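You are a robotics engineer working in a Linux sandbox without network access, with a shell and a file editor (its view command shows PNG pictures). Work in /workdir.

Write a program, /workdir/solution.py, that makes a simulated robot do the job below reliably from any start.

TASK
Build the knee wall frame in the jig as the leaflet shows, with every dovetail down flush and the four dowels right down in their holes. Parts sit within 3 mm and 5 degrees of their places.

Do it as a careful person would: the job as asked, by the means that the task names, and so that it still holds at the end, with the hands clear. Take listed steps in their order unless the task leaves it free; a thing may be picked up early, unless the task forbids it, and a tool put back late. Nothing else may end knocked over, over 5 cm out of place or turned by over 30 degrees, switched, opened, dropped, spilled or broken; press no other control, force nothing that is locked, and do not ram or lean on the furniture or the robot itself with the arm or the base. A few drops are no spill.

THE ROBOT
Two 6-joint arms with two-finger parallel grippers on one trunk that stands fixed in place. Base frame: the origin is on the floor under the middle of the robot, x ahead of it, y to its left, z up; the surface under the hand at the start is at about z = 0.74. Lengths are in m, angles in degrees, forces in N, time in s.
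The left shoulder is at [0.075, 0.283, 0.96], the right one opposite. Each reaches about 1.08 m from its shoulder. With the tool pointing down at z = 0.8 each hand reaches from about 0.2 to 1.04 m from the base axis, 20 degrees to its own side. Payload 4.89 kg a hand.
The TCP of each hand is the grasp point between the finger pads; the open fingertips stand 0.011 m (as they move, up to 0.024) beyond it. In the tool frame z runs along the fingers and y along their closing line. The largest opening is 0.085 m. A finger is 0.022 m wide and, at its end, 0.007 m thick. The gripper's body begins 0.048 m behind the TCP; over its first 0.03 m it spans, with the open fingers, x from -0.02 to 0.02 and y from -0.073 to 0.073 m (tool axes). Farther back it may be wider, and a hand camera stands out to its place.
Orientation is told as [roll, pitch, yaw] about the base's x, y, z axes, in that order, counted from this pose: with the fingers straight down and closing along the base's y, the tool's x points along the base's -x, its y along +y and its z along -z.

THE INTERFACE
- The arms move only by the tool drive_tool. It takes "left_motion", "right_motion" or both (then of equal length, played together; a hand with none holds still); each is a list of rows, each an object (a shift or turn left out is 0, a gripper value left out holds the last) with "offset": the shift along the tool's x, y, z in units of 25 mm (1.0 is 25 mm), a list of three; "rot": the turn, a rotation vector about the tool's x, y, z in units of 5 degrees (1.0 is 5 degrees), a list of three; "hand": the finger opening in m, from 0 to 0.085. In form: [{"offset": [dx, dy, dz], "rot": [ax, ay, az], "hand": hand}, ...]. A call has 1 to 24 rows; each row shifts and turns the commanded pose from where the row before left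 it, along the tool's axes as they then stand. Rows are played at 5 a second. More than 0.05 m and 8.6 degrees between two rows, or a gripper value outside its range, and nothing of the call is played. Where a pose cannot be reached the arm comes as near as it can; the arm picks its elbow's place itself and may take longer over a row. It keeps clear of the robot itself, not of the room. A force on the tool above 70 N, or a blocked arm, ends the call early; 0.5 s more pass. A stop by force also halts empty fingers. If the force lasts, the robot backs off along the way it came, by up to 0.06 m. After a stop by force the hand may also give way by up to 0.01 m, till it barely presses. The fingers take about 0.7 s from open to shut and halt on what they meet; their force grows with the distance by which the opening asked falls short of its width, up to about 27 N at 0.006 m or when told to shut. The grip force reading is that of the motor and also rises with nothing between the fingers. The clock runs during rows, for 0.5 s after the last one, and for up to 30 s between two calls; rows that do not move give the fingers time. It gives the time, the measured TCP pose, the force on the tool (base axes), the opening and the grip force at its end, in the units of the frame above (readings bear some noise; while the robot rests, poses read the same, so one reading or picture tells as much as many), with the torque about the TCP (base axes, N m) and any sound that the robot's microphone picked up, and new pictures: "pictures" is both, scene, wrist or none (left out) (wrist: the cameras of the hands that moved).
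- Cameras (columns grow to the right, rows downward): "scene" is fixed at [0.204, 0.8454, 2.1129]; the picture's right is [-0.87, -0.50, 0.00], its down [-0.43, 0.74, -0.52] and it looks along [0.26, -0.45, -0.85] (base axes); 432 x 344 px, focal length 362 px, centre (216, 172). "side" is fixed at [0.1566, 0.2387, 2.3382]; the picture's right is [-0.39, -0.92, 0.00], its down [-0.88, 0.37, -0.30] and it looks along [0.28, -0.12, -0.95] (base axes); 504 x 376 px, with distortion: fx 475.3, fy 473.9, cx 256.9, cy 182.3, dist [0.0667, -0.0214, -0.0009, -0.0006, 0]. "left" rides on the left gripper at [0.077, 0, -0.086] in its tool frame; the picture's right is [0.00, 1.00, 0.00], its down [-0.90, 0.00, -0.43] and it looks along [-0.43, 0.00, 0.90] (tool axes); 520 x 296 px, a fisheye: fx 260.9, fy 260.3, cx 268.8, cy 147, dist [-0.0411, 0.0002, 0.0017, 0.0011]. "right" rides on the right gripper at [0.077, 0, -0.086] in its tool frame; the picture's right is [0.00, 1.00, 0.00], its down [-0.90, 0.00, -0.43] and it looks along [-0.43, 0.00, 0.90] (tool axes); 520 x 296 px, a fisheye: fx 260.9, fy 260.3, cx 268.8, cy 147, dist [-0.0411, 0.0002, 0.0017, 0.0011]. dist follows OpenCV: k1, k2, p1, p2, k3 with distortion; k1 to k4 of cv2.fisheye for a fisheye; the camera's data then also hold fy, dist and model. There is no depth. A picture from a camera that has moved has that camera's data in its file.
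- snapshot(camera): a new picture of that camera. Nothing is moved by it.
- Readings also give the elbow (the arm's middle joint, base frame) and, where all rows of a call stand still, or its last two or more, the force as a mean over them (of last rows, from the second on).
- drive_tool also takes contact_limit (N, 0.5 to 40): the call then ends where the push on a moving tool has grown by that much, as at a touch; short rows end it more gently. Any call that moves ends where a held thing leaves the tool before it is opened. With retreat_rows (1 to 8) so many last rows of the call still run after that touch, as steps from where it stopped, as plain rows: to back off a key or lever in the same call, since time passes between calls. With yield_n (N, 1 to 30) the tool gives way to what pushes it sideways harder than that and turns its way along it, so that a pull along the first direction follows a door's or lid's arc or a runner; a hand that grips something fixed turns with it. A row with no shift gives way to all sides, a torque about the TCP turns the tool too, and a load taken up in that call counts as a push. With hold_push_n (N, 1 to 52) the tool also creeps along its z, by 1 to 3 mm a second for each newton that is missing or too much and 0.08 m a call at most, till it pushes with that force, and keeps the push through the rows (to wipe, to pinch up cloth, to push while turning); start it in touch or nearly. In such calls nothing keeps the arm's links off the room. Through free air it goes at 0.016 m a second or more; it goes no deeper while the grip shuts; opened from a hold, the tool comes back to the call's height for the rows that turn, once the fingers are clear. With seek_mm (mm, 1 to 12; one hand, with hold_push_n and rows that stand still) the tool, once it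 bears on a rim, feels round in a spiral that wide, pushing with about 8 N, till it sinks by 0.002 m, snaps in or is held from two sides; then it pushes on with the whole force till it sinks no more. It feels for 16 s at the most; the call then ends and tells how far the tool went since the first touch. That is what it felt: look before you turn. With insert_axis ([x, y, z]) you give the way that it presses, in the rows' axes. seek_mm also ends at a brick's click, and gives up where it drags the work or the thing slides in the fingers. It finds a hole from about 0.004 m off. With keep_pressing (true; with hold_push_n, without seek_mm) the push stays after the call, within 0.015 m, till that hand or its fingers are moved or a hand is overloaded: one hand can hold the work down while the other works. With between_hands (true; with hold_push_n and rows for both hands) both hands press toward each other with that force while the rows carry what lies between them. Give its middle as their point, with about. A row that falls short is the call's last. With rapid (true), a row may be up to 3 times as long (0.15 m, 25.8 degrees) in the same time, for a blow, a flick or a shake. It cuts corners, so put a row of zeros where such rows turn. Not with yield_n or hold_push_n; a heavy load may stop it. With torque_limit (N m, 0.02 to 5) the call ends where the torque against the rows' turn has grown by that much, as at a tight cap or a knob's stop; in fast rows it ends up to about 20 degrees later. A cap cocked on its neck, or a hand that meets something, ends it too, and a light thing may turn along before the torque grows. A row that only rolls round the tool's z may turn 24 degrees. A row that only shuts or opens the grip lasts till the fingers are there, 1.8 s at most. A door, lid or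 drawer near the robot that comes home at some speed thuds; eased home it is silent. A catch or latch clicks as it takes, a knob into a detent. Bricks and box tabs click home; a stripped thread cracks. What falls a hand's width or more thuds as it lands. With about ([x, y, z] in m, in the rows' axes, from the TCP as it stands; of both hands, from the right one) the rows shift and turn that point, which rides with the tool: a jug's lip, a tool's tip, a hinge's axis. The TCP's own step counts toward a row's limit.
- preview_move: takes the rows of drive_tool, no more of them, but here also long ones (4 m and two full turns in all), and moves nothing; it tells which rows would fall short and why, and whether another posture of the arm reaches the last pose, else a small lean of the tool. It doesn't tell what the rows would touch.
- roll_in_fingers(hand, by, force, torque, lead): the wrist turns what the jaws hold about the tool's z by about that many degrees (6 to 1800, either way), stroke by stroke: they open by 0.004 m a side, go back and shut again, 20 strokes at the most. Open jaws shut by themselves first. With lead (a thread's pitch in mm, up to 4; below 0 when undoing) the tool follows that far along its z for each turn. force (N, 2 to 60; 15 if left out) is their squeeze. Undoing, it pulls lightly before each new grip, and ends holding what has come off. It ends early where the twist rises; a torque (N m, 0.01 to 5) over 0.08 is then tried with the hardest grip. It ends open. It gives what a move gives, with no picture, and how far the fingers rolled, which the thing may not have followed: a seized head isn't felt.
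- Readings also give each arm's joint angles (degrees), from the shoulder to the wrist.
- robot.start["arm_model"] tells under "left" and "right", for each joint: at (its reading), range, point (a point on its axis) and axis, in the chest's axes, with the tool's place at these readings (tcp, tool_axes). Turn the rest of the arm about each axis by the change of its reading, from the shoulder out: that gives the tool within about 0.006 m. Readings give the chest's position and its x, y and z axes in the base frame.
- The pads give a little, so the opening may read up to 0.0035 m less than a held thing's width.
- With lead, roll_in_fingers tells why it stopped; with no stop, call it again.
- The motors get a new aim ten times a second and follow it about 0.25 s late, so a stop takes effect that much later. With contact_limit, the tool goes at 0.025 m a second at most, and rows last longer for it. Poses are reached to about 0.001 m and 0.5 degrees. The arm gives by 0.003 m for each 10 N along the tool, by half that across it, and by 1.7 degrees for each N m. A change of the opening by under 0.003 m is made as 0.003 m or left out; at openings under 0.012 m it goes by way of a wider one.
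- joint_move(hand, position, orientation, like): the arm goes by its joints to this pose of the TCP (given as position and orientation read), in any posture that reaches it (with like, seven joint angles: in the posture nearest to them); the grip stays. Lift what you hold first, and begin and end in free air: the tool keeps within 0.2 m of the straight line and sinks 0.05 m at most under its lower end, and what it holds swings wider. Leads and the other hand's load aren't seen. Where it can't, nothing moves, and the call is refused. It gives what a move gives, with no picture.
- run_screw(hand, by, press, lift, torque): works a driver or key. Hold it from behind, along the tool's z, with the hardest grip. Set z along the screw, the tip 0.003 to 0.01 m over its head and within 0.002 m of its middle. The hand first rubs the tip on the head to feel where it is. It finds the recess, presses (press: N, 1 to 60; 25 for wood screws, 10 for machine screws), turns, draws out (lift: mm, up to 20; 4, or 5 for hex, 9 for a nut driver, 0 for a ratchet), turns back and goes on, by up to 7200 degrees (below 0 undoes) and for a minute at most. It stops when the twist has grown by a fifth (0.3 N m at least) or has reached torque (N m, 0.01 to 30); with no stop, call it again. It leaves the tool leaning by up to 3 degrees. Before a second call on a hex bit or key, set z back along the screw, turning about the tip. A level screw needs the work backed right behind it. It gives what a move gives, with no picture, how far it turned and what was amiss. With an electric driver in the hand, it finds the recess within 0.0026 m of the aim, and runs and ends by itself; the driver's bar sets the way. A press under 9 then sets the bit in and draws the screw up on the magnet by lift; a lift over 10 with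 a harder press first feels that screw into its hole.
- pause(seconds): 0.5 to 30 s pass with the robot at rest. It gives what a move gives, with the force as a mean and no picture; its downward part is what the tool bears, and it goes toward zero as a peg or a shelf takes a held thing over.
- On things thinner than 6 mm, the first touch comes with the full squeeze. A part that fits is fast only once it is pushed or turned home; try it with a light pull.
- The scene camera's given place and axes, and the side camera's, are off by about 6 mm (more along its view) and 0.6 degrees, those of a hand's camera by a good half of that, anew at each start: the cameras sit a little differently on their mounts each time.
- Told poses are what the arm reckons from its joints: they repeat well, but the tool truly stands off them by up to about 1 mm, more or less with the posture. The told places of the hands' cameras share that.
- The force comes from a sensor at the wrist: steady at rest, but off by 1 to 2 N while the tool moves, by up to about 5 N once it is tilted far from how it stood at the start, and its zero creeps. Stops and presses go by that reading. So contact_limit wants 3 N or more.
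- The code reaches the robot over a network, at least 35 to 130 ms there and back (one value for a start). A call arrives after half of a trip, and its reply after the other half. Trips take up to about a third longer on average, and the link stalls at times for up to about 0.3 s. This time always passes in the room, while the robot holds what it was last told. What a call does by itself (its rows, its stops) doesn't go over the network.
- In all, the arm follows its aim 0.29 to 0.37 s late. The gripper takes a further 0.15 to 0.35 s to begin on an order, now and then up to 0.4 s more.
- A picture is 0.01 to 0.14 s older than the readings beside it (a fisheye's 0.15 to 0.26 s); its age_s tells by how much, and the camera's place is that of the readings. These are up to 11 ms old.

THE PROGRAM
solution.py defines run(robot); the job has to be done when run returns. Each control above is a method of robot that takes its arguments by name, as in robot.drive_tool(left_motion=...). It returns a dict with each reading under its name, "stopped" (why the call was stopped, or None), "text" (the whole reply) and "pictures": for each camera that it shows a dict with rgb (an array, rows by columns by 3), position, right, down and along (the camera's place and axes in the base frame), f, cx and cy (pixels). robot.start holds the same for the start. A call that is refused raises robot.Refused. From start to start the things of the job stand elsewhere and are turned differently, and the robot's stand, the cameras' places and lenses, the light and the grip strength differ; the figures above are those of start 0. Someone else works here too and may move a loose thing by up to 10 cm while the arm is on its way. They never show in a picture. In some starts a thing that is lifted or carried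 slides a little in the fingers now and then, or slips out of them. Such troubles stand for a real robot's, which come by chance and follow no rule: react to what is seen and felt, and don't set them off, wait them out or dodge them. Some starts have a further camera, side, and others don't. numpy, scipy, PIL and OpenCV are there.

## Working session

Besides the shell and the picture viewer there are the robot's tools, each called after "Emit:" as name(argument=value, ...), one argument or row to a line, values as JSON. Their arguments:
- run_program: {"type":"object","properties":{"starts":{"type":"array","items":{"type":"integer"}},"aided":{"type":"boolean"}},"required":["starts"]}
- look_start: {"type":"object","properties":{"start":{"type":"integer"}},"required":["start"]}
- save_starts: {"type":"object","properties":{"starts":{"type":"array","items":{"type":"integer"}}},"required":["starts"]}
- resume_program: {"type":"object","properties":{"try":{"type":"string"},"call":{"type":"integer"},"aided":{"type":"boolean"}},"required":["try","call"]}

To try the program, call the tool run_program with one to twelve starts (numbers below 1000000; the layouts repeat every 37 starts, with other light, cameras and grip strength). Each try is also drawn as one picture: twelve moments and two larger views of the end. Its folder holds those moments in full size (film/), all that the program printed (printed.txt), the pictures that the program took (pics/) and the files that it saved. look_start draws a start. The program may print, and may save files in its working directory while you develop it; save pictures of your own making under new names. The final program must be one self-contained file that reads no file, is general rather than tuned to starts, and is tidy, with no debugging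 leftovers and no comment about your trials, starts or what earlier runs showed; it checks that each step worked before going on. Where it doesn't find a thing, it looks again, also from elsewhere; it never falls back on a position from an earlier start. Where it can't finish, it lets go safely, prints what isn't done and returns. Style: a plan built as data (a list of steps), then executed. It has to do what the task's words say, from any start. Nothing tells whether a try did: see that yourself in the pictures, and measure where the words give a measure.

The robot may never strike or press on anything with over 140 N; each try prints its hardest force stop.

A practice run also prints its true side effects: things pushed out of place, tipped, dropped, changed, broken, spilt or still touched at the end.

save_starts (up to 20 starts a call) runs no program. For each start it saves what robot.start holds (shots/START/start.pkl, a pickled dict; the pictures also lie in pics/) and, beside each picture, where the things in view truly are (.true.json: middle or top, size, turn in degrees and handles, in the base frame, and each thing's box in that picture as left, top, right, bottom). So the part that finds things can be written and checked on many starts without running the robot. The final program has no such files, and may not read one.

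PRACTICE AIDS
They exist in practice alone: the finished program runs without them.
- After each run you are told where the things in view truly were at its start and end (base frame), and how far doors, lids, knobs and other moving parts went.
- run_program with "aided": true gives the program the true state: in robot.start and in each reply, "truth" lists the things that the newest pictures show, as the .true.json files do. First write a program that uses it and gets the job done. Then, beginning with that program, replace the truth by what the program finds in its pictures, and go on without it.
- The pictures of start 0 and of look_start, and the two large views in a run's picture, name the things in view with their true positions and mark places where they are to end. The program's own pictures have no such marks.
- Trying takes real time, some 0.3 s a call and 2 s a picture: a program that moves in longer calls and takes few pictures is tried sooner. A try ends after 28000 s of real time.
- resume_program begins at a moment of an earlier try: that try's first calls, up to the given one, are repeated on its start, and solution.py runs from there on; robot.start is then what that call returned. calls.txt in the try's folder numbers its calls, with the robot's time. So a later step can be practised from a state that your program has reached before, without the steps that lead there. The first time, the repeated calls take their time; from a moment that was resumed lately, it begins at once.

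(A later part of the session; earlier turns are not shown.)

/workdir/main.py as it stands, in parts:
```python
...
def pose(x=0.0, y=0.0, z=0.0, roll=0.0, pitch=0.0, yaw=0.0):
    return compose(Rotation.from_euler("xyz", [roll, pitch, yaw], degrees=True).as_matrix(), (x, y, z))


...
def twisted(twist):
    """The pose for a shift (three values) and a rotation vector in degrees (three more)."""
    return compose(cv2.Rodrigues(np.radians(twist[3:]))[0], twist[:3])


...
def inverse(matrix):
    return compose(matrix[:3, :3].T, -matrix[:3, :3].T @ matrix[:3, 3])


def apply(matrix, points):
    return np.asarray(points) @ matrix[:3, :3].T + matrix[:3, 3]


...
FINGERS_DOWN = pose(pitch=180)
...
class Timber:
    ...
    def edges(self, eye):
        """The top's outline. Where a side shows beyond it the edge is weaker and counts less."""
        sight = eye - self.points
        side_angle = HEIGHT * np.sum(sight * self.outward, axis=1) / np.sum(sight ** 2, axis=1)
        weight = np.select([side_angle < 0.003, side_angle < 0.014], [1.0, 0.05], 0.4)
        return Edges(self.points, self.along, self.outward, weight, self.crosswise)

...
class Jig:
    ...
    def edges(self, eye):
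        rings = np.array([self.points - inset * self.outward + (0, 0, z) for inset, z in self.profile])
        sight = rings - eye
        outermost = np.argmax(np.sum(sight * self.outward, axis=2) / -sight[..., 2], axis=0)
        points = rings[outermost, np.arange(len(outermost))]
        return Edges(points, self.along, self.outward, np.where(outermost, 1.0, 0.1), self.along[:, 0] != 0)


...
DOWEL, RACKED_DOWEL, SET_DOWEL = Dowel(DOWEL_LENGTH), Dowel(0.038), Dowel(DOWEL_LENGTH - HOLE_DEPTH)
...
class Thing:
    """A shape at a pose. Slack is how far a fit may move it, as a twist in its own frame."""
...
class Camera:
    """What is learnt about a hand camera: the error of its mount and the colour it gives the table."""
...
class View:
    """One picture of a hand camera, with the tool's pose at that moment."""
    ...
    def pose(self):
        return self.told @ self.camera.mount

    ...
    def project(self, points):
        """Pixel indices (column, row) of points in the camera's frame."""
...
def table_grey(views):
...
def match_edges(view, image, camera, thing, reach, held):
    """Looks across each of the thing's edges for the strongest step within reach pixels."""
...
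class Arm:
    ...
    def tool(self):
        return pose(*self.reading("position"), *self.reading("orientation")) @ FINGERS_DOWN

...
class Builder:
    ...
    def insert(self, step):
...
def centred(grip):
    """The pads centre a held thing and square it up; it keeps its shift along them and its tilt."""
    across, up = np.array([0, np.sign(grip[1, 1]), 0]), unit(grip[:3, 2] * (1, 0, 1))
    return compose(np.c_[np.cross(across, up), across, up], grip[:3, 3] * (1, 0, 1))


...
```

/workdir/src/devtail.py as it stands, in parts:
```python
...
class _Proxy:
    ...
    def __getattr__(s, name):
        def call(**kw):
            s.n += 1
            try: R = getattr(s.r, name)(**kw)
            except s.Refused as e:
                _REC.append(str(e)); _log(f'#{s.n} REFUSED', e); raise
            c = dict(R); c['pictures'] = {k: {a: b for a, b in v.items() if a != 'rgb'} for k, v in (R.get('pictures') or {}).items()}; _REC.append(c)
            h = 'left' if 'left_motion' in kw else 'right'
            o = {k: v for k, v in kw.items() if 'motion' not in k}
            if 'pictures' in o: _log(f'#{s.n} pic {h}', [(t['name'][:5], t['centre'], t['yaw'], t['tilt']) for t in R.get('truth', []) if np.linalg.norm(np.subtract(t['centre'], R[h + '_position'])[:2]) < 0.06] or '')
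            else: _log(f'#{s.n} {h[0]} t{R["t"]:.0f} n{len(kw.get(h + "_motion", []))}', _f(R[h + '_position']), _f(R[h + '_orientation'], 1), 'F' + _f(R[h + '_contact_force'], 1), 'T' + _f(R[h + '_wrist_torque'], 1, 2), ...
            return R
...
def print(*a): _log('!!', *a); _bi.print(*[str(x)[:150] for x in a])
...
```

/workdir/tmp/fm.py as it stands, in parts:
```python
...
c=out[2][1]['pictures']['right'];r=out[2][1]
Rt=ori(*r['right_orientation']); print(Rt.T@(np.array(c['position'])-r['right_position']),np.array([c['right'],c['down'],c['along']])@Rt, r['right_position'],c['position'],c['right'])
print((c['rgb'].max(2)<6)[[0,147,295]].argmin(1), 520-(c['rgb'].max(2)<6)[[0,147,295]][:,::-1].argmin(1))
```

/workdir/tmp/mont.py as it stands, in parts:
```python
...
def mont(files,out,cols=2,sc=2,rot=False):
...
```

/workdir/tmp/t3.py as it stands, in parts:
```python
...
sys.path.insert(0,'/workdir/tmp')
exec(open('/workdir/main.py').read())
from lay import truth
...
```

View /workdir/runs/007_start6/film.png

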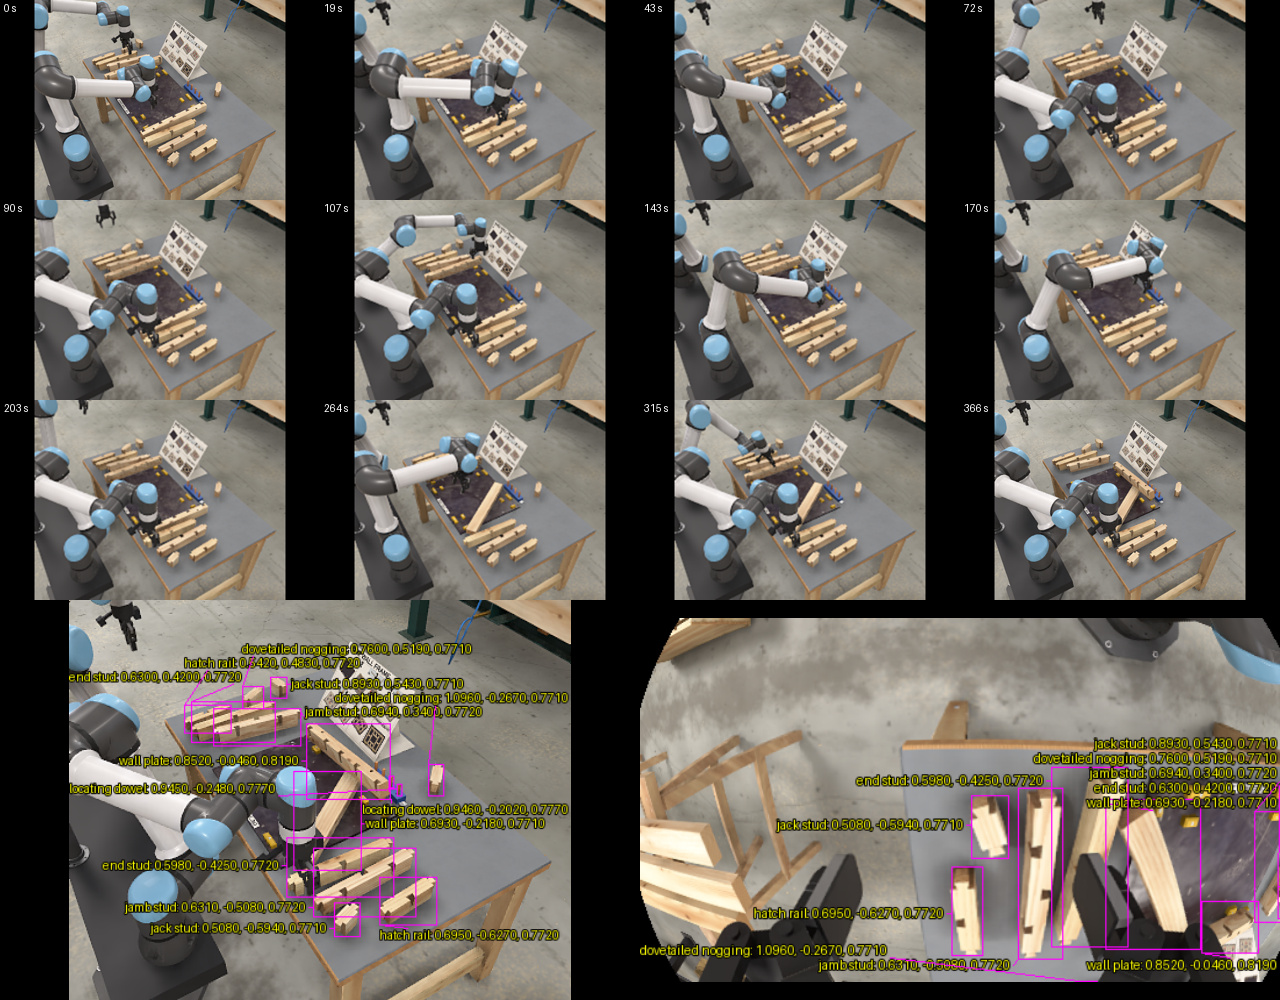

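```bash
cd /workdir && grep -n -B12 -A2 "left the tool" runs/007_start0/log.txt | cut -c1-200 | head -30; echo; grep -n "== dowel" runs/007_start3/log.txt; awk '/== dowel/{f=1} f' runs/007_start3/log.txt | cut -c1-200 | head -60
```

```text
275-== hatch rail at (+0.088, +0.000) in the jig
276-   route right cost 49 grip [-0.0 0.0 -12.0][180.0 0.0 180.0] grasp [608.8 -555.5 791.0][0.0 -0.0 -49.3] seat [662.7 49.7 815.0][-0.0 -0.0 -90.0]
277-#216 l t439 n14 [348.6 619.9 1099.8] [0.0 -0.1 0.2] F[0.9 -0.8 0.4] T[0.11 0.13 0.00] g49.3  
278-#217 r t442 n9 [609.4 -555.9 931.4] [-0.2 -0.1 -49.2] F[-0.3 0.1 0.3] T[-0.01 -0.03 0.01] g49.3  
279-#218 pic right [('hatch', [0.609, -0.555, 0.772], 131.0, 0)]
280-   fit  hatch rail moved [0.04 0.29 0.00 0.00 -0.00 -0.08] sup [0.99 0.98] [609.1 -555.3 803.0][0.0 -0.0 -49.4] 
281-#219 r t444 n6 [609.2 -555.3 835.8] [-0.1 -0.1 -49.2] F[0.0 0.3 0.1] T[-0.04 -0.01 0.01] g49.3  
282-#220 r t447 n10 [608.9 -554.9 790.8] [-0.1 -0.1 -49.7] F[0.6 0.1 0.3] T[-0.01 0.09 0.03] g49.3 {'contact_limit': 8} 
283-#221 r t449 n2 [608.9 -555.0 791.0] [-0.1 -0.1 -49.7] F[0.2 -0.1 -0.1] T[0.00 0.04 0.01] g38.0  
284-#222 pic right [('hatch', [0.609, -0.556, 0.772], 131.0, 0)]
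285-   fit held hatch rail moved [0.77 -0.02 -0.42 0.30 0.26 0.29] sup [0.99 0.95] [609.5 -555.6 802.5][0.2 0.1 -49.4] tool [-0.8 -0.0 -11.6][-179.7 -0.3 179.7]
286-#223 r t452 n5 [608.9 -555.6 820.7] [0.0 0.2 -49.2] F[0.1 0.1 -2.5] T[0.01 0.03 -0.01] g38.0  
287:#224 r t453 n5 [608.6 -555.5 888.2] [0.2 0.1 -49.7] F[0.1 -0.2 -0.7] T[0.03 0.02 0.01] g0.0  stopped in row 5 (right hand): the held thing left the tool; the commanded pose is now the measured one
288:!! Setback: the right arm was stopped: stopped in row 5 (right hand): the held thing left the tool; the commanded pose is now the measured one.
289-#225 r t455 n2 [608.5 -555.5 888.3] [0.1 0.1 -49.7] F[-0.1 0.1 -0.1] T[-0.03 0.00 0.01] g49.3  
290-#226 r t457 n4 [608.5 -555.1 929.6] [0.1 0.1 -49.7] F[-0.7 -0.2 -0.3] T[0.02 -0.10 0.00] g49.3  

370:== dowel at (-0.188, -0.161) in the jig
391:== dowel at (-0.188, -0.161) in the jig
403:== dowel at (-0.188, -0.161) in the jig
418:== dowel at (-0.188, -0.161) in the jig
431:== dowel at (-0.188, -0.161) in the jig
437:== dowel at (-0.188, -0.161) in the jig
== dowel at (-0.188, -0.161) in the jig
   route right cost 37 grip [-1.9 0.0 3.4][180.0 -10.0 180.0] grasp [942.8 -246.7 813.0][0.0 -10.0 -0.0] seat [486.7 -211.2 840.0][-0.0 0.0 0.1]
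#283 r t635 n12 [919.3 -246.8 950.9] [0.1 -9.9 0.1] F[-0.5 -0.1 0.4] T[0.01 -0.05 0.01] g28.1  
#284 pic right [('locat', [0.945, -0.203, 0.777], -90.0, 0), ('locat', [0.945, -0.248, 0.777], -90.0, 0)]
   fit  dowel moved [-0.44 -0.02 -0.00 0.00 -0.00 -0.00] sup [0.97 0.90] [944.8 -246.7 810.0][0.0 -0.0 -0.0] 
#285 r t638 n6 [934.6 -246.9 857.3] [0.1 -10.0 0.1] F[-0.4 0.1 0.9] T[-0.01 -0.04 0.02] g27.5  
#286 r t640 n10 [942.9 -246.8 813.0] [0.1 -10.0 0.1] F[-0.7 0.9 0.8] T[-0.14 -0.08 0.01] g27.5 {'contact_limit': 8} 
#287 r t642 n2 [942.9 -246.8 813.1] [0.1 -10.0 -0.4] F[-0.8 0.7 1.2] T[-0.11 -0.08 0.01] g12.1  
#288 r t644 n4 [942.1 -246.4 842.7] [-0.3 -9.7 0.2] F[-0.3 -0.1 -0.1] T[0.02 -0.04 0.01] g12.1  
#289 r t646 n6 [941.9 -246.6 923.6] [0.1 -10.0 0.1] F[-0.1 0.6 0.3] T[-0.08 0.00 -0.01] g12.1  
#290 r t650 n16 [509.6 -212.0 921.1] [-0.2 -10.1 0.2] F[0.2 0.3 0.4] T[-0.03 0.04 0.01] g12.1  
#291 pic right [('locat', [0.512, -0.212, 0.886], -89.0, 0)]
   fit held dowel moved [-2.27 0.79 2.98 -0.49 -1.09 0.00] sup [0.64 0.95] [509.3 -211.1 920.9][-0.7 -1.3 0.2] tool [0.4 0.8 0.1][179.5 -8.9 180.0]
   fit  Hole moved [-0.79 0.31 -0.00 0.00 0.00 -0.00] sup [0.85 0.92] [486.0 -210.9 815.0][-0.0 0.0 0.1] 
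#292 r t652 n4 [486.2 -210.3 885.2] [0.0 -9.0 0.2] F[-0.4 -0.1 0.2] T[0.01 -0.06 0.02] g12.1  
#293 r t654 n18 [485.3 -210.4 879.6] [-0.1 -8.8 0.2] F[-1.6 -0.1 -0.2] T[-0.10 -0.05 0.02] g12.1 {'contact_limit': 7} stopped in row 5 (right hand): the force on the tool changed by as much as was ask
#294 pic right [('locat', [0.487, -0.211, 0.845], -89.0, 1)]
   fit held dowel moved [4.90 0.34 -3.36 -0.04 3.68 -0.00] sup [0.54 0.79] [490.7 -210.0 876.7][-0.0 3.9 0.2] tool [-3.9 0.3 4.1][180.0 -12.6 -180.0]
   fit held dowel moved [4.86 0.14 0.49 0.27 4.54 0.00] sup [0.69 0.47] [479.0 -210.3 856.2][0.3 -17.2 0.2] tool [10.7 0.1 22.6][-179.7 8.5 180.0]
#295 r t658 n8 [485.9 -210.2 943.8] [0.0 -9.0 0.2] F[-0.5 0.4 -0.6] T[-0.03 -0.08 -0.02] g12.1  
!! Setback: the dowel did not go right down.
== dowel at (-0.188, -0.161) in the jig
#296 r t660 n4 [525.2 -211.4 940.5] [0.0 8.7 -0.2] F[0.0 0.6 -0.6] T[-0.08 0.00 0.00] g12.1  
#297 pic right [('locat', [0.516, -0.212, 0.906], -90.0, 19)]
   fit held dowel moved [0.47 0.21 3.31 -0.14 2.73 0.00] sup [0.92 0.37] [511.7 -211.1 923.0][-0.1 2.8 -0.2] tool [10.7 0.2 19.3][179.9 5.8 -180.0]
   fit held dowel moved [1.72 0.22 -1.86 -0.26 1.39 0.00] sup [0.88 0.42] [508.0 -211.1 924.1][-0.3 -2.6 -0.2] tool [14.5 0.2 18.8][179.7 11.2 -180.0]
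   fit  Hole moved [0.22 -0.02 -0.00 0.00 0.00 -0.00] sup [0.69 0.69] [486.2 -211.0 815.0][-0.0 0.0 0.1] 
#298 r t663 n4 [504.1 -211.2 901.3] [-0.1 11.0 0.3] F[1.2 0.6 0.0] T[-0.07 0.15 0.04] g12.1  
#299 r t665 n18 [504.2 -211.1 877.6] [-0.1 10.8 0.3] F[1.1 0.4 1.1] T[-0.01 0.05 0.01] g12.1 {'contact_limit': 7} stopped in row 11 (right hand): the force on the tool changed by as much as was asked;
#300 pic right [('locat', [0.493, -0.212, 0.844], -89.0, 24)]
   fit held dowel moved [1.90 -0.05 -4.06 0.12 3.77 0.00] sup [0.66 0.63] [488.2 -211.2 858.1][0.3 3.9 0.3] tool [11.9 -0.0 22.4][-179.9 7.4 180.0]
#301 r t669 n8 [504.1 -211.1 939.8] [0.2 11.3 0.3] F[0.9 0.7 0.0] T[-0.06 0.09 0.00] g12.1  
!! Setback: the dowel did not go right down.
== dowel at (-0.188, -0.161) in the jig
#302 r t670 n2 [525.8 -210.8 940.7] [-0.1 7.4 -0.1] F[0.2 0.7 -0.4] T[-0.09 0.02 0.02] g12.1  
#303 pic right [('locat', [0.517, -0.211, 0.907], -90.0, 20)]
   fit held dowel moved [-0.96 0.20 1.32 -0.15 -0.35 0.00] sup [0.81 0.21] [510.1 -210.6 921.4][-0.2 -0.3 -0.1] tool [13.0 0.2 21.2][179.8 7.7 180.0]
   fit held dowel moved [1.99 0.16 -2.52 -0.08 1.36 0.00] sup [0.81 0.47] [508.0 -210.6 923.6][-0.1 -2.6 -0.1] tool [15.3 0.2 19.2][179.9 10.0 -180.0]
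   fit  Hole moved [-0.04 0.01 -0.00 0.00 0.00 0.00] sup [0.92 0.92] [486.1 -210.9 815.0][-0.0 0.0 0.1] 
#304 r t673 n4 [505.2 -211.2 900.7] [0.0 9.8 -0.1] F[0.3 0.3 0.1] T[-0.02 0.04 0.01] g12.1  
#305 r t674 n2 [504.2 -210.6 901.9] [-0.4 10.1 0.3] F[0.9 0.2 0.0] T[0.00 0.10 0.02] g12.1  
#306 r t676 n2 [504.4 -211.0 900.7] [0.3 10.2 -0.1] F[1.1 0.8 0.2] T[-0.08 0.14 0.03] g12.1  
#307 r t678 n18 [505.2 -211.0 877.1] [0.3 10.1 -0.1] F[1.1 0.7 0.4] T[-0.07 0.00 0.03] g12.1 {'contact_limit': 7} stopped in row 11 (right hand): the force on the tool changed by as much as was asked;
#308 pic right [('locat', [0.494, -0.211, 0.844], -90.0, 25)]
   fit held dowel moved [1.96 -0.08 -2.29 0.15 2.89 -0.00] sup [0.75 0.58] [488.5 -210.9 858.7][0.4 3.1 -0.1] tool [13.0 -0.1 21.1][-179.9 7.1 180.0]
   fit held dowel moved [1.29 -0.23 -2.79 0.30 0.86 -0.00] sup [0.73 0.68] [485.5 -211.1 862.7][0.6 1.0 -0.1] tool [16.6 -0.2 17.7][-179.7 9.2 180.0]
#309 r t682 n7 [504.4 -211.1 934.2] [0.3 10.2 -0.1] F[0.4 0.6 -0.2] T[-0.08 0.05 0.01] g12.1  
!! Setback: the dowel did not go right down.
== dowel at (-0.188, -0.161) in the jig
#310 r t683 n2 [530.3 -210.9 934.8] [-0.1 9.0 0.3] F[0.5 0.2 -0.1] T[-0.01 0.05 0.00] g12.1  
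#311 pic right [('locat', [0.52, -0.211, 0.901], -89.0, 24)]
   fit held dowel moved [1.91 0.39 -1.54 -0.12 2.68 0.00] sup [0.85 0.47] [513.1 -210.5 918.3][-0.2 2.5 0.3] tool [14.4 0.4 19.0][179.9 6.5 -180.0]
   fit held dowel moved [-1.65 0.06 -0.24 0.11 0.59 0.00] sup [0.98 0.68] [477.8 -211.1 898.5][0.0 -5.6 0.3] tool [46.2 0.1 44.0][-179.9 14.6 180.0]
   fit  Hole moved [-0.01 0.05 -0.00 0.00 0.00 0.00] sup [0.92 0.92] [486.1 -210.9 815.0][-0.0 0.0 0.1] 
#312 r t686 n3 [542.1 -210.6 915.9] [-0.2 14.6 0.3] F[0.5 0.1 -0.1] T[-0.01 0.06 0.02] g12.1  
#313 r t690 n18 [542.7 -210.5 875.5] [-0.2 14.5 -0.2] F[2.0 0.3 0.8] T[-0.01 0.07 0.02] g12.1 {'contact_limit': 7} stopped in row 17 (right hand): the force on the tool changed by as much as was asked
#314 pic right [('locat', [0.528, -0.211, 0.844], -90.0, 31)]
   fit held dowel moved [0.40 -0.36 -0.22 -0.17 2.46 0.09] sup [0.41 0.47] [486.2 -210.9 844.7][-0.3 2.3 -0.1] tool [45.7 -0.4 44.1][179.8 12.1 179.9]
   fit held dowel moved [1.26 0.29 -1.97 -0.19 -1.49 -0.11] sup [0.75 0.74] [487.8 -210.3 827.9][-0.3 0.3 -0.3] tool [40.0 0.3 60.0][179.8 14.1 -179.9]
#315 r t694 n11 [541.6 -210.4 967.2] [-0.2 14.6 -0.2] F[0.9 1.1 -0.7] T[-0.12 0.14 0.06] g12.1  
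```

```bash
cd /workdir && grep -E "fit|==" runs/007_start3/log.txt | cut -c1-170 | head -75
```

```text
== wall plate at (+0.181, +0.000) in the jig
   fit  wall plate moved [-0.38 -0.36 0.00 0.00 -0.00 -0.03] sup [1.00 0.98] [722.9 -348.3 803.0][0.0 -0.0 -177.5] 
   fit held wall plate moved [-0.19 -0.62 -0.51 0.02 -0.06 0.00] sup [0.99 0.93] [723.2 -347.9 802.7][0.1 -0.2 -177.5] tool [-0.2 0.6 -11.5][-180.0 0.1 -0.0]
   fit held wall plate moved [0.38 -0.81 -0.25 0.06 0.01 -0.01] sup [0.97 0.93] [854.7 -47.8 901.7][-0.0 -0.1 90.5] tool [0.2 0.8 -11.2][-179.9 0.0 0.0]
   fit held wall plate moved [-0.06 -0.66 0.11 0.05 0.07 0.08] sup [0.99 0.93] [856.0 -49.0 814.5][0.2 -0.1 90.1] tool [0.1 0.7 -11.3][-179.9 -0.0 -0.1]
   fit  wall plate moved [1.09 0.08 1.93 -0.08 -0.41 -0.06] sup [0.99 0.97] [855.6 -48.6 816.9][-0.1 -0.4 90.0] 
== wall plate at (-0.181, +0.000) in the jig
   fit  wall plate moved [0.03 -0.20 0.00 0.00 -0.00 -0.07] sup [0.98 0.98] [657.3 261.7 803.0][-0.0 0.0 -174.0] 
   fit held wall plate moved [-0.37 -1.11 -1.11 0.00 -0.15 0.05] sup [0.99 0.93] [657.6 262.8 802.4][0.0 -0.2 -174.1] tool [-0.4 1.1 -10.9][-180.0 0.2 -0.0]
   fit held wall plate moved [-0.48 -1.28 0.06 0.01 -0.00 0.04] sup [0.97 0.93] [491.7 -49.3 901.3][-0.2 -0.2 -90.1] tool [-0.9 1.3 -10.9][-180.0 0.2 -0.0]
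   fit held wall plate moved [0.12 -1.45 0.47 -0.01 0.07 0.09] sup [0.97 0.93] [492.3 -50.1 814.6][-0.1 0.1 -89.9] tool [-0.7 1.4 -11.4][180.0 0.1 -0.1]
   fit  wall plate moved [0.20 -1.04 1.36 -0.06 -0.32 0.02] sup [0.99 0.97] [492.6 -50.4 816.4][-0.1 -0.3 -89.9] 
== end stud at (+0.000, -0.221) in the jig
   fit  end stud moved [-0.07 -0.30 0.00 -0.00 0.00 -0.03] sup [0.99 0.96] [608.0 -436.6 803.0][0.0 0.0 177.5] 
   fit held end stud moved [0.88 0.36 -0.63 0.07 0.39 0.23] sup [0.94 0.93] [607.0 -437.2 802.2][0.3 0.2 177.4] tool [-0.9 0.4 -11.4][-179.9 -0.4 179.8]
   fit held end stud moved [0.69 0.56 -0.29 0.01 -0.22 0.15] sup [0.84 0.93] [676.2 -271.3 900.3][0.0 -0.3 0.0] tool [-1.6 0.6 -11.1][-180.0 -0.2 179.9]
   fit held end stud moved [-0.16 0.37 0.26 0.05 0.15 0.28] sup [0.92 0.93] [675.0 -270.1 814.1][0.2 0.0 0.3] tool [-1.4 0.4 -11.3][-179.9 -0.3 179.7]
   fit  end stud moved [-1.01 0.77 2.09 -0.01 0.74 0.13] sup [0.99 0.89] [674.0 -270.2 817.1][-0.0 0.7 0.2] 
== end stud at (+0.000, +0.221) in the jig
   fit  end stud moved [-0.07 -0.26 0.00 0.00 -0.00 -0.06] sup [0.99 0.96] [604.4 431.8 803.0][-0.0 0.0 -180.0] 
   fit held end stud moved [-0.42 -0.55 -1.12 0.08 -0.24 -0.27] sup [0.99 0.93] [605.3 432.6 802.1][-0.0 -0.1 -180.0] tool [-0.4 0.6 -10.9][-179.9 0.2 0.3]
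   fit held end stud moved [-0.64 -1.09 -0.50 -0.01 -0.02 -0.20] sup [0.99 0.93] [675.9 171.9 900.6][-0.0 -0.1 179.7] tool [-1.1 1.1 -10.4][180.0 0.3 0.2]
   fit held end stud moved [0.46 -0.68 0.61 0.06 -0.02 -0.26] sup [0.96 0.93] [674.5 171.5 814.1][-0.0 -0.1 -179.9] tool [-0.6 0.7 -11.0][-179.9 0.3 0.3]
   fit  end stud moved [1.21 0.11 1.59 0.01 -1.02 0.06] sup [0.99 0.85] [673.1 170.9 816.5][0.0 -1.0 -179.8] 
== jamb stud at (+0.000, -0.101) in the jig
   fit  jamb stud moved [0.34 -0.02 0.00 0.00 0.00 -0.03] sup [0.99 0.98] [660.9 -507.5 803.0][-0.0 -0.0 -0.0] 
   fit held jamb stud moved [-0.21 0.27 -2.07 0.08 0.38 -0.02] sup [0.99 0.92] [661.4 -507.2 801.9][0.1 0.1 -0.0] tool [0.2 0.3 -9.9][-179.9 -0.4 -180.0]
   fit held jamb stud moved [-0.68 0.59 -0.08 0.05 0.16 -0.02] sup [0.85 0.61] [675.7 -151.6 900.3][-0.1 0.1 179.8] tool [0.9 0.6 -9.9][-179.9 -0.5 -180.0]
   fit held jamb stud moved [-0.16 0.01 0.56 0.04 -0.15 0.02] sup [0.99 0.67] [674.8 -150.7 814.4][-0.1 0.1 -179.9] tool [1.0 0.0 -10.4][-180.0 -0.4 180.0]
   fit  jamb stud moved [-0.78 -0.50 1.90 -0.01 0.96 0.05] sup [0.99 0.94] [675.6 -150.4 816.9][0.0 1.0 -179.9] 
== jamb stud at (+0.000, +0.101) in the jig
   fit  jamb stud moved [0.06 0.42 -0.00 0.00 0.00 -0.11] sup [0.99 0.98] [593.3 349.4 803.0][-0.0 -0.0 2.3] 
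   fit held jamb stud moved [0.64 0.56 -0.82 0.34 0.43 -0.05] sup [0.99 0.95] [593.7 349.7 801.9][0.2 0.0 2.2] tool [-0.6 0.6 -11.2][-179.7 -0.4 -179.9]
   fit held jamb stud moved [-0.31 0.56 0.06 0.32 0.19 -0.00] sup [0.95 0.95] [674.2 51.6 899.1][0.5 -0.1 0.2] tool [-0.3 0.6 -11.2][-179.7 -0.6 -180.0]
   fit held jamb stud moved [0.43 0.72 -0.10 0.24 0.01 0.02] sup [0.99 0.95] [675.1 51.5 814.2][0.0 0.0 0.0] tool [-0.8 0.7 -11.1][-179.8 -0.6 180.0]
   fit  jamb stud moved [-0.38 0.05 1.52 0.01 0.70 -0.08] sup [0.99 0.75] [674.1 51.1 816.5][0.0 0.7 0.0] 
== nogging at (+0.000, -0.161) in the jig
   fit  nogging moved [-0.05 -0.14 -0.00 -0.00 0.00 -0.21] sup [0.98 0.96] [488.2 -591.1 803.0][-0.0 0.0 14.9] 
   fit held nogging moved [0.77 0.13 -1.23 0.02 -0.08 0.10] sup [0.96 0.94] [489.1 -591.6 801.9][-0.2 -0.1 15.0] tool [-0.8 0.1 -10.8][-180.0 0.1 179.9]
   fit held nogging moved [0.01 0.63 0.30 0.09 0.37 0.08] sup [0.77 0.76] [674.1 -210.3 900.8][0.4 0.3 -89.6] tool [-0.8 0.6 -11.1][-179.9 -0.3 179.9]
   fit held nogging moved [-0.09 0.47 0.09 0.01 -0.16 0.01] sup [0.98 0.69] [675.5 -211.2 814.1][-0.1 0.0 -90.3] tool [-0.7 0.5 -11.2][-180.0 -0.1 180.0]
   fit  nogging moved [-0.38 0.19 1.14 0.00 1.31 -0.27] sup [0.98 0.57] [675.1 -210.6 816.2][-0.0 1.3 -90.2] 
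== nogging at (+0.000, +0.161) in the jig
   fit  nogging moved [-0.18 -0.89 0.00 0.00 -0.00 -0.10] sup [0.98 0.88] [825.7 475.5 803.0][-0.0 0.0 96.8] 
   fit held nogging moved [-0.62 -0.53 -0.85 0.02 -0.34 0.05] sup [0.94 0.95] [826.3 474.9 802.0][0.1 0.1 96.8] tool [-0.6 0.5 -11.2][-180.0 0.3 -0.0]
   fit held nogging moved [-0.38 -0.32 0.07 -0.01 -0.03 0.03] sup [0.96 0.92] [674.5 111.2 899.1][-0.0 0.0 90.2] tool [-1.0 0.3 -11.2][180.0 0.4 -0.0]
   fit held nogging moved [0.12 -0.60 0.04 -0.07 0.06 0.14] sup [0.98 0.88] [675.1 110.6 814.1][0.0 -0.0 90.1] tool [-0.9 0.6 -11.3][179.9 0.3 -0.1]
   fit  nogging moved [0.17 -0.45 0.76 0.01 -1.30 -0.21] sup [0.98 0.75] [674.9 111.2 815.7][0.0 -1.3 89.9] 
== hatch rail at (+0.088, +0.000) in the jig
   fit  hatch rail moved [0.20 0.19 -0.00 0.00 -0.00 0.12] sup [0.99 0.98] [622.1 -685.0 803.0][0.0 0.0 178.4] 
   fit held hatch rail moved [0.22 -0.58 -1.00 0.23 -0.11 -0.01] sup [0.97 0.94] [622.6 -684.3 802.0][-0.1 0.1 178.5] tool [0.2 0.6 -11.0][-179.8 0.1 0.0]
   fit held hatch rail moved [-0.74 -0.49 -0.05 0.07 -0.07 -0.03] sup [0.97 0.89] [761.5 -48.8 898.2][0.3 -0.1 -89.8] tool [-0.5 0.5 -10.9][-179.9 0.2 0.0]
   fit held hatch rail moved [0.45 -0.39 0.18 0.15 -0.02 -0.01] sup [0.97 0.83] [762.7 -49.4 814.3][0.2 -0.0 -89.9] tool [-0.1 0.4 -11.1][-179.9 0.2 0.0]
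   fit  hatch rail moved [-0.01 0.39 0.58 -0.01 -0.93 -0.01] sup [0.99 0.84] [763.1 -49.8 815.6][-0.0 -0.9 -89.9] 
== hatch rail at (-0.088, +0.000) in the jig
   fit  hatch rail moved [0.15 0.66 -0.00 0.00 0.00 -0.03] sup [0.99 0.98] [625.4 524.4 803.0][0.0 0.0 3.6] 
   fit held hatch rail moved [0.52 0.81 -1.34 0.26 0.29 0.10] sup [0.90 0.88] [626.2 524.6 802.1][0.3 0.1 3.5] tool [-0.5 0.8 -10.7][-179.7 -0.3 179.9]
   fit held hatch rail moved [0.48 1.17 -0.41 0.15 0.16 0.14] sup [0.97 0.76] [585.4 -50.1 899.9][-0.0 0.3 90.0] tool [-1.0 1.2 -10.2][-179.8 -0.5 179.9]
   fit held hatch rail moved [-0.15 1.01 0.23 0.21 0.11 0.16] sup [0.99 0.94] [585.3 -49.9 813.9][0.3 0.2 90.1] tool [-0.9 1.0 -10.5][-179.8 -0.6 179.8]
   fit  hatch rail moved [-0.06 1.10 1.09 -0.06 -0.14 -0.01] sup [0.99 0.59] [585.6 -50.1 816.1][-0.0 -0.1 90.1] 
== jack stud at (+0.135, +0.000) in the jig
   fit  jack stud moved [-0.24 -1.38 0.00 0.00 0.00 -0.07] sup [0.97 0.96] [901.9 510.2 803.0][0.0 0.0 100.1] 
   fit held jack stud moved [-1.34 -0.63 -1.37 -0.01 0.40 0.10] sup [0.83 0.96] [902.4 509.4 801.7][-0.1 0.4 100.0] tool [-1.3 0.6 -10.6][180.0 -0.4 -0.1]
   fit held jack stud moved [0.09 -0.93 0.08 -0.05 -0.05 0.09] sup [0.86 0.74] [808.8 -48.9 899.9][-0.1 -0.4 179.9] tool [-1.2 0.9 -10.7][179.9 -0.3 -0.1]
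   fit held jack stud moved [0.07 -0.67 -0.25 -0.21 1.83 0.28] sup [0.94 0.66] [809.4 -49.9 813.6][-0.1 2.1 -179.6] tool [-1.2 0.7 -10.5][179.8 -2.2 -0.3]
   fit  jack stud moved [1.11 0.30 0.07 0.02 -1.22 -0.15] sup [0.97 0.69] [808.1 -50.0 815.0][0.0 -1.2 179.9] 
== jack stud at (-0.135, +0.000) in the jig
   fit  jack stud moved [0.02 0.03 0.00 -0.00 -0.00 -0.01] sup [0.97 0.96] [684.1 -600.1 803.0][-0.0 -0.0 9.6] 
   fit held jack stud moved [0.66 0.46 -1.27 0.01 -0.71 0.16] sup [0.89 0.95] [685.0 -599.8 802.0][0.1 -0.6 9.5] tool [-0.7 0.5 -10.7][-180.0 0.7 179.8]
   fit held jack stud moved [-0.15 0.29 -0.05 -0.00 -0.04 0.11] sup [0.97 0.91] [539.9 -49.8 899.7][-0.1 -0.2 0.2] tool [-0.5 0.3 -10.7][180.0 0.8 179.9]
   fit held jack stud moved [-0.07 0.32 0.11 0.05 -0.35 0.10] sup [0.97 0.67] [540.8 -49.6 814.2][0.2 -0.6 0.1] tool [-0.4 0.3 -10.8][-180.0 1.1 179.9]
   fit  jack stud moved [-0.75 0.18 0.80 -0.01 0.85 -0.04] sup [0.97 0.91] [539.4 -50.0 815.8][-0.0 0.9 0.1] 
== dowel at (-0.188, -0.161) in the jig
   fit  dowel moved [-0.44 -0.02 -0.00 0.00 -0.00 -0.00] sup [0.97 0.90] [944.8 -246.7 810.0][0.0 -0.0 -0.0] 
   fit held dowel moved [-2.27 0.79 2.98 -0.49 -1.09 0.00] sup [0.64 0.95] [509.3 -211.1 920.9][-0.7 -1.3 0.2] tool [0.4 0.8 0.1][179.5 -8.9 180.0]
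```

```bash
cd /workdir && ls runs/007_start3/pics | tail -12; cat tmp/mont.py; python3 tmp/mont.py tmp/m.png 2 1.5 0 runs/007_start3/pics/{284,291,294,297}_right.png
```

```text
348_right.json
348_right.png
354_right.json
354_right.png
357_right.json
357_right.png
360_right.json
360_right.png
363_right.json
363_right.png
365_right.json
365_right.png
import sys
from PIL import Image, ImageDraw
def mont(files,out,cols=2,sc=2,rot=False):
    ims=[Image.open(f).convert('RGB') for f in files]
    w=max(i.width for i in ims);h=max(i.height for i in ims); w=int(w*sc);h=int(h*sc)
    W=Image.new('RGB',(cols*w,((len(ims)+cols-1)//cols)*h))
    for k,(f,im) in enumerate(zip(files,ims)):
        im=im.resize((int(im.width*sc),int(im.height*sc)),Image.LANCZOS)
        if rot: im=im.rotate(180)
        ImageDraw.Draw(im).text((3,3),f.split('/')[-1],fill='red'); W.paste(im,(k%cols*w,k//cols*h))
    W.save(out)
if __name__=='__main__':
    mont(sys.argv[5:],sys.argv[1],int(sys.argv[2]),float(sys.argv[3]),int(sys.argv[4]))Traceback (most recent call last):
  File "/workdir/tmp/mont.py", line 13, in <module>
    mont(sys.argv[5:],sys.argv[1],int(sys.argv[2]),float(sys.argv[3]),int(sys.argv[4]))
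    ~~~~^^^^^^^^^^^^^^^^^^^^^^^^^^^^^^^^^^^^^^^^^^^^^^^^^^^^^^^^^^^^^^^^^^^^^^^^^^^^^^^
  File "/workdir/tmp/mont.py", line 4, in mont
    ims=[Image.open(f).convert('RGB') for f in files]
         ~~~~~~~~~~^^^
    fp = builtins.open(filename, "rb")
FileNotFoundError: [Errno 2] No such file or directory: 'runs/007_start3/pics/284_right.png'
```

View /workdir/tmp/m.png

```text
The path /workdir/tmp/m.png does not exist. Please provide a valid path.
```

```bash
cd /workdir && ls runs/007_start3/pics | grep png | tail -22 | tr '\n' ' '; grep -c . runs/007_start3/calls.txt; sed -n 283,286p runs/007_start3/calls.txt | cut -c1-200; grep -c " pic " runs/007_start3/log.txt;  ls runs/007_start3/pics | grep -c png
```

```text
288_left.png 291_left.png 295_left.png 300_left.png 304_left.png 307_left.png 310_right.png 315_right.png 319_right.png 323_right.png 326_right.png 328_right.png 336_right.png 339_right.png 342_right.png 345_right.png 348_right.png 354_right.png 357_right.png 360_right.png 363_right.png 365_right.png 322
283 634.7 s drive_tool
284 635.7 s drive_tool
285 637.7 s drive_tool
286 640.5 s drive_tool
93
97
```

```bash
cd /workdir && cat > tmp/rp.py <<'E'
import pickle,glob,re,numpy as np
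from PIL import Image
def load(run):
    d=f'/workdir/runs/{run}'
    st,rec=pickle.load(open(d+'/rec.pkl','rb'))
    files=sorted([f for f in glob.glob(d+'/pics/*.png') if not f.split('/')[-1].startswith('000')],key=lambda f:int(f.split('/')[-1].split('_')[0]))
    k=0
    for r in rec:
        if isinstance(r,dict):
            for h,p in r['pictures'].items():
                assert files[k].endswith(h+'.png'),(files[k],h)
                p['file']=files[k]; k+=1
    return st,rec
def pic(r):
    h,p=list(r['pictures'].items())[0]
    p['rgb']=np.array(Image.open(p['file']).convert('RGB')); return h,p
if __name__=='__main__':
    import sys
    from mont import mont
    st,rec=load(sys.argv[1])
    mont([pic(rec[int(n)-1])[1]['file'] for n in sys.argv[4:]],'/workdir/tmp/m.png',int(sys.argv[2]),float(sys.argv[3]),0)
E
python3 tmp/rp.py 007_start3 2 1.5 284 291 294 297
```

```text
(no output)
```

View /workdir/tmp/m.png

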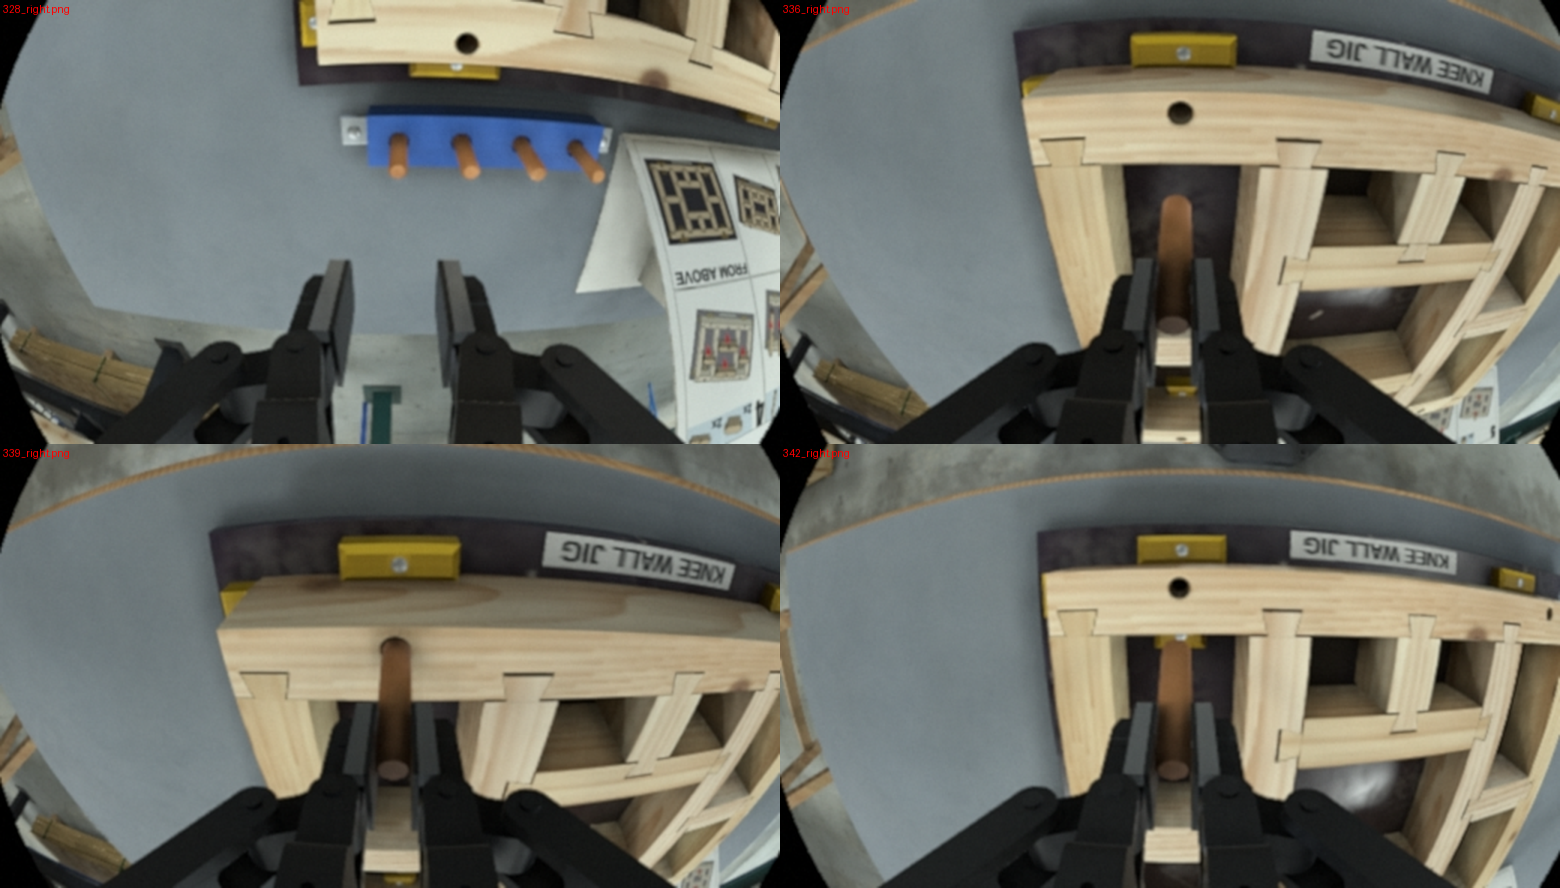

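```bash
cd /workdir && cat > tmp/d1.py <<'E'
import sys; sys.path.insert(0,'/workdir/tmp')
exec(open('/workdir/main.py').read())
from rp import *
st,rec=load('007_start3')
L=[l for l in open('runs/007_start3/log.txt') if 'calib' in l][-1]; print(L)
m=np.array(re.findall(r"'\[(.*?)\]'",L)[0].split(),float)*[1e-3,1e-3,1e-3,1,1,1]
def view(n,cam):
    r=rec[n-1]; h,p=pic(r); return View(cam,p,pose(*r[h+'_position'],*r[h+'_orientation'])@FINGERS_DOWN,r[h+'_finger_gap'])
cam=Camera(twisted(m),np.ones(3)); cam.grey=table_grey([view(n,cam) for n in (2,4,6,8)]); print(cam.grey)
r=rec[286]; tool=pose(*r['right_position'],*r['right_orientation'])@FINGERS_DOWN
grip=centred(inverse(tool)@pose(0.9448,-0.2467,0.81))
ims=[]
for n in (291,294,297,300):
    v=view(n,cam); t=Thing(DOWEL,v.tool@grip)
    M=match_edges(v,v.image,v.pose,t,6,True)
    print(n,np.round(M.offset[M.crosswise],1),np.round(M.offset[~M.crosswise][::4],1))
    e=DOWEL.edges(apply(inverse(t.pose),v.pose[:3,3])); px=v.project(apply(inverse(v.pose)@t.pose,e.points))
    im=cv2.resize(np.clip(v.rgb*1.3,0,255).astype(np.uint8),None,fx=6,fy=6,interpolation=cv2.INTER_CUBIC)
    for u in px: cv2.circle(im,tuple(((u+0.5)*6).astype(int)),1,(0,255,0),-1)
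    ims.append(im[110*6:240*6,235*6:295*6])
Image.fromarray(np.hstack(ims)).save('tmp/m.png')
E
python3 tmp/d1.py; grep -n "pic right" runs/007_start0/log.txt | sed -n 44,58p | cut -c1-100
```

```text
   calib [674.7 -49.9 815.0][-0.0 0.0 0.1] [0.89 0.85] ['[3.49 1.05 3.24 -0.07 -0.17 -0.11]', '[4.22 4.24 4.03 0.04 0.01 -0.41]']

355:#281 pic right 
357:#283 pic right 
359:#285 pic right 
361:#287 pic right 
382:#305 pic right [('jamb ', [0.575, -0.051, 0.784], -180.0, 0)]
384:#307 pic right 
386:#309 pic right 
388:#311 pic right 
390:#313 pic right 
392:#315 pic right 
394:#317 pic right 
415:#335 pic right [('jamb ', [0.575, -0.051, 0.784], -180.0, 0)]
417:#337 pic right 
419:#339 pic right 
421:#341 pic right Traceback (most recent call last):
  File "/workdir/tmp/d1.py", line 9, in <module>
    cam=Camera(twisted(m),np.ones(3)); cam.grey=table_grey([view(n,cam) for n in (2,4,6,8)]); print(cam.grey)
                                                            ~~~~^^^^^^^
  File "/workdir/tmp/d1.py", line 8, in view
    r=rec[n-1]; h,p=pic(r); return View(cam,p,pose(*r[h+'_position'],*r[h+'_orientation'])@FINGERS_DOWN,r[h+'_finger_gap'])
                    ~~~^^^
  File "/workdir/tmp/rp.py", line 15, in pic
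    h,p=list(r['pictures'].items())[0]
        ~~~~~~~~~~~~~~~~~~~~~~~~~~~^^^
IndexError: list index out of range
```

View /workdir/tmp/m.png

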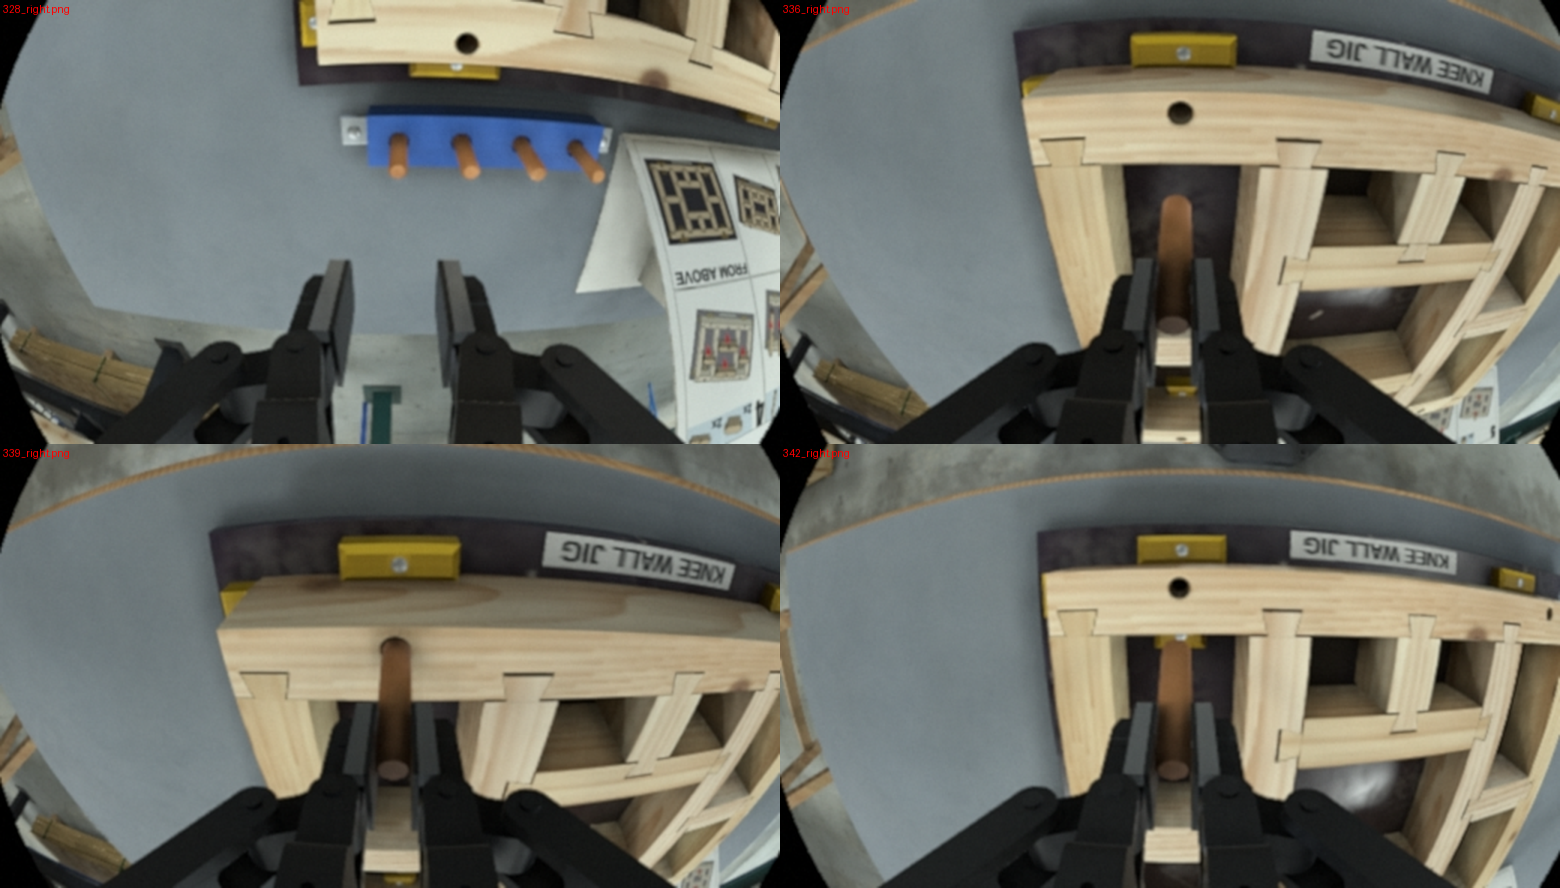

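```bash
cd /workdir && sed -i 's/for n in (2,4,6,8)\]/for n in [k+1 for k,r in enumerate(rec) if r["pictures"]][:7]]/' tmp/d1.py && python3 tmp/d1.py && cp tmp/m.png tmp/m1.png; grep -n "pic right" runs/007_start0/log.txt | awk -F'#' '$2+0>226 && $2+0<245' | cut -c1-100
```

```text
   calib [674.7 -49.9 815.0][-0.0 0.0 0.1] [0.89 0.85] ['[3.49 1.05 3.24 -0.07 -0.17 -0.11]', '[4.22 4.24 4.03 0.04 0.01 -0.41]']

[126.77734375 137.         138.00292969]
291 [ 5.9  1.   1.6  2.4  3.2  2.5  2.3  1.7  3.6 -0.4 -0.6 -0.8 -1.  -1.1
 -1.1 -1.  -0.9 -0.8] [ 4.3  3.4  3.   2.7 -0.2 -0.4 -0.4 -0.7  3.3  3.4  2.6  1.   1.   0.9
  0.6]
294 [ 4.7 -1.5  1.5  2.   2.7  2.8  2.5  2.   0.4  0.7  0.5  0.3  0.3  0.3
  0.4  0.6  0.7  0.7] [ 3.9  3.7  2.7  2.4 -1.4 -1.6 -1.   0.6  3.7  3.8  3.   0.3  0.4  0.5
  0.7]
297 [ 6.1 -0.6  2.3  2.8  3.2  3.   2.9  1.9 -0.3 -1.6  6.1 -1.2 -1.9 -2.1
  2.1  3.   5.2  5.9] [ 4.7  3.8  3.4  0.2  0.2 -0.   0.   0.2  2.9  3.   2.2  0.5  0.5  0.1
  0.2]
300 [ 6.1 -4.7 -6.1  3.   3.8  3.7  2.9  2.2  3.3  1.2  1.9  3.5  3.5  3.1
  2.8  2.9  1.8  1.2] [ 4.7  3.8  3.4  3.1 -0.4 -0.2 -0.2  0.4  3.   3.1  2.3 -0.3 -0.2  0.
  2. ]
292:#228 pic right [('jamb ', [0.575, -0.051, 0.784], -180.0, 0)]
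294:#230 pic right 
296:#232 pic right 
298:#234 pic right 
300:#236 pic right 
302:#238 pic right 
304:#240 pic right 
```

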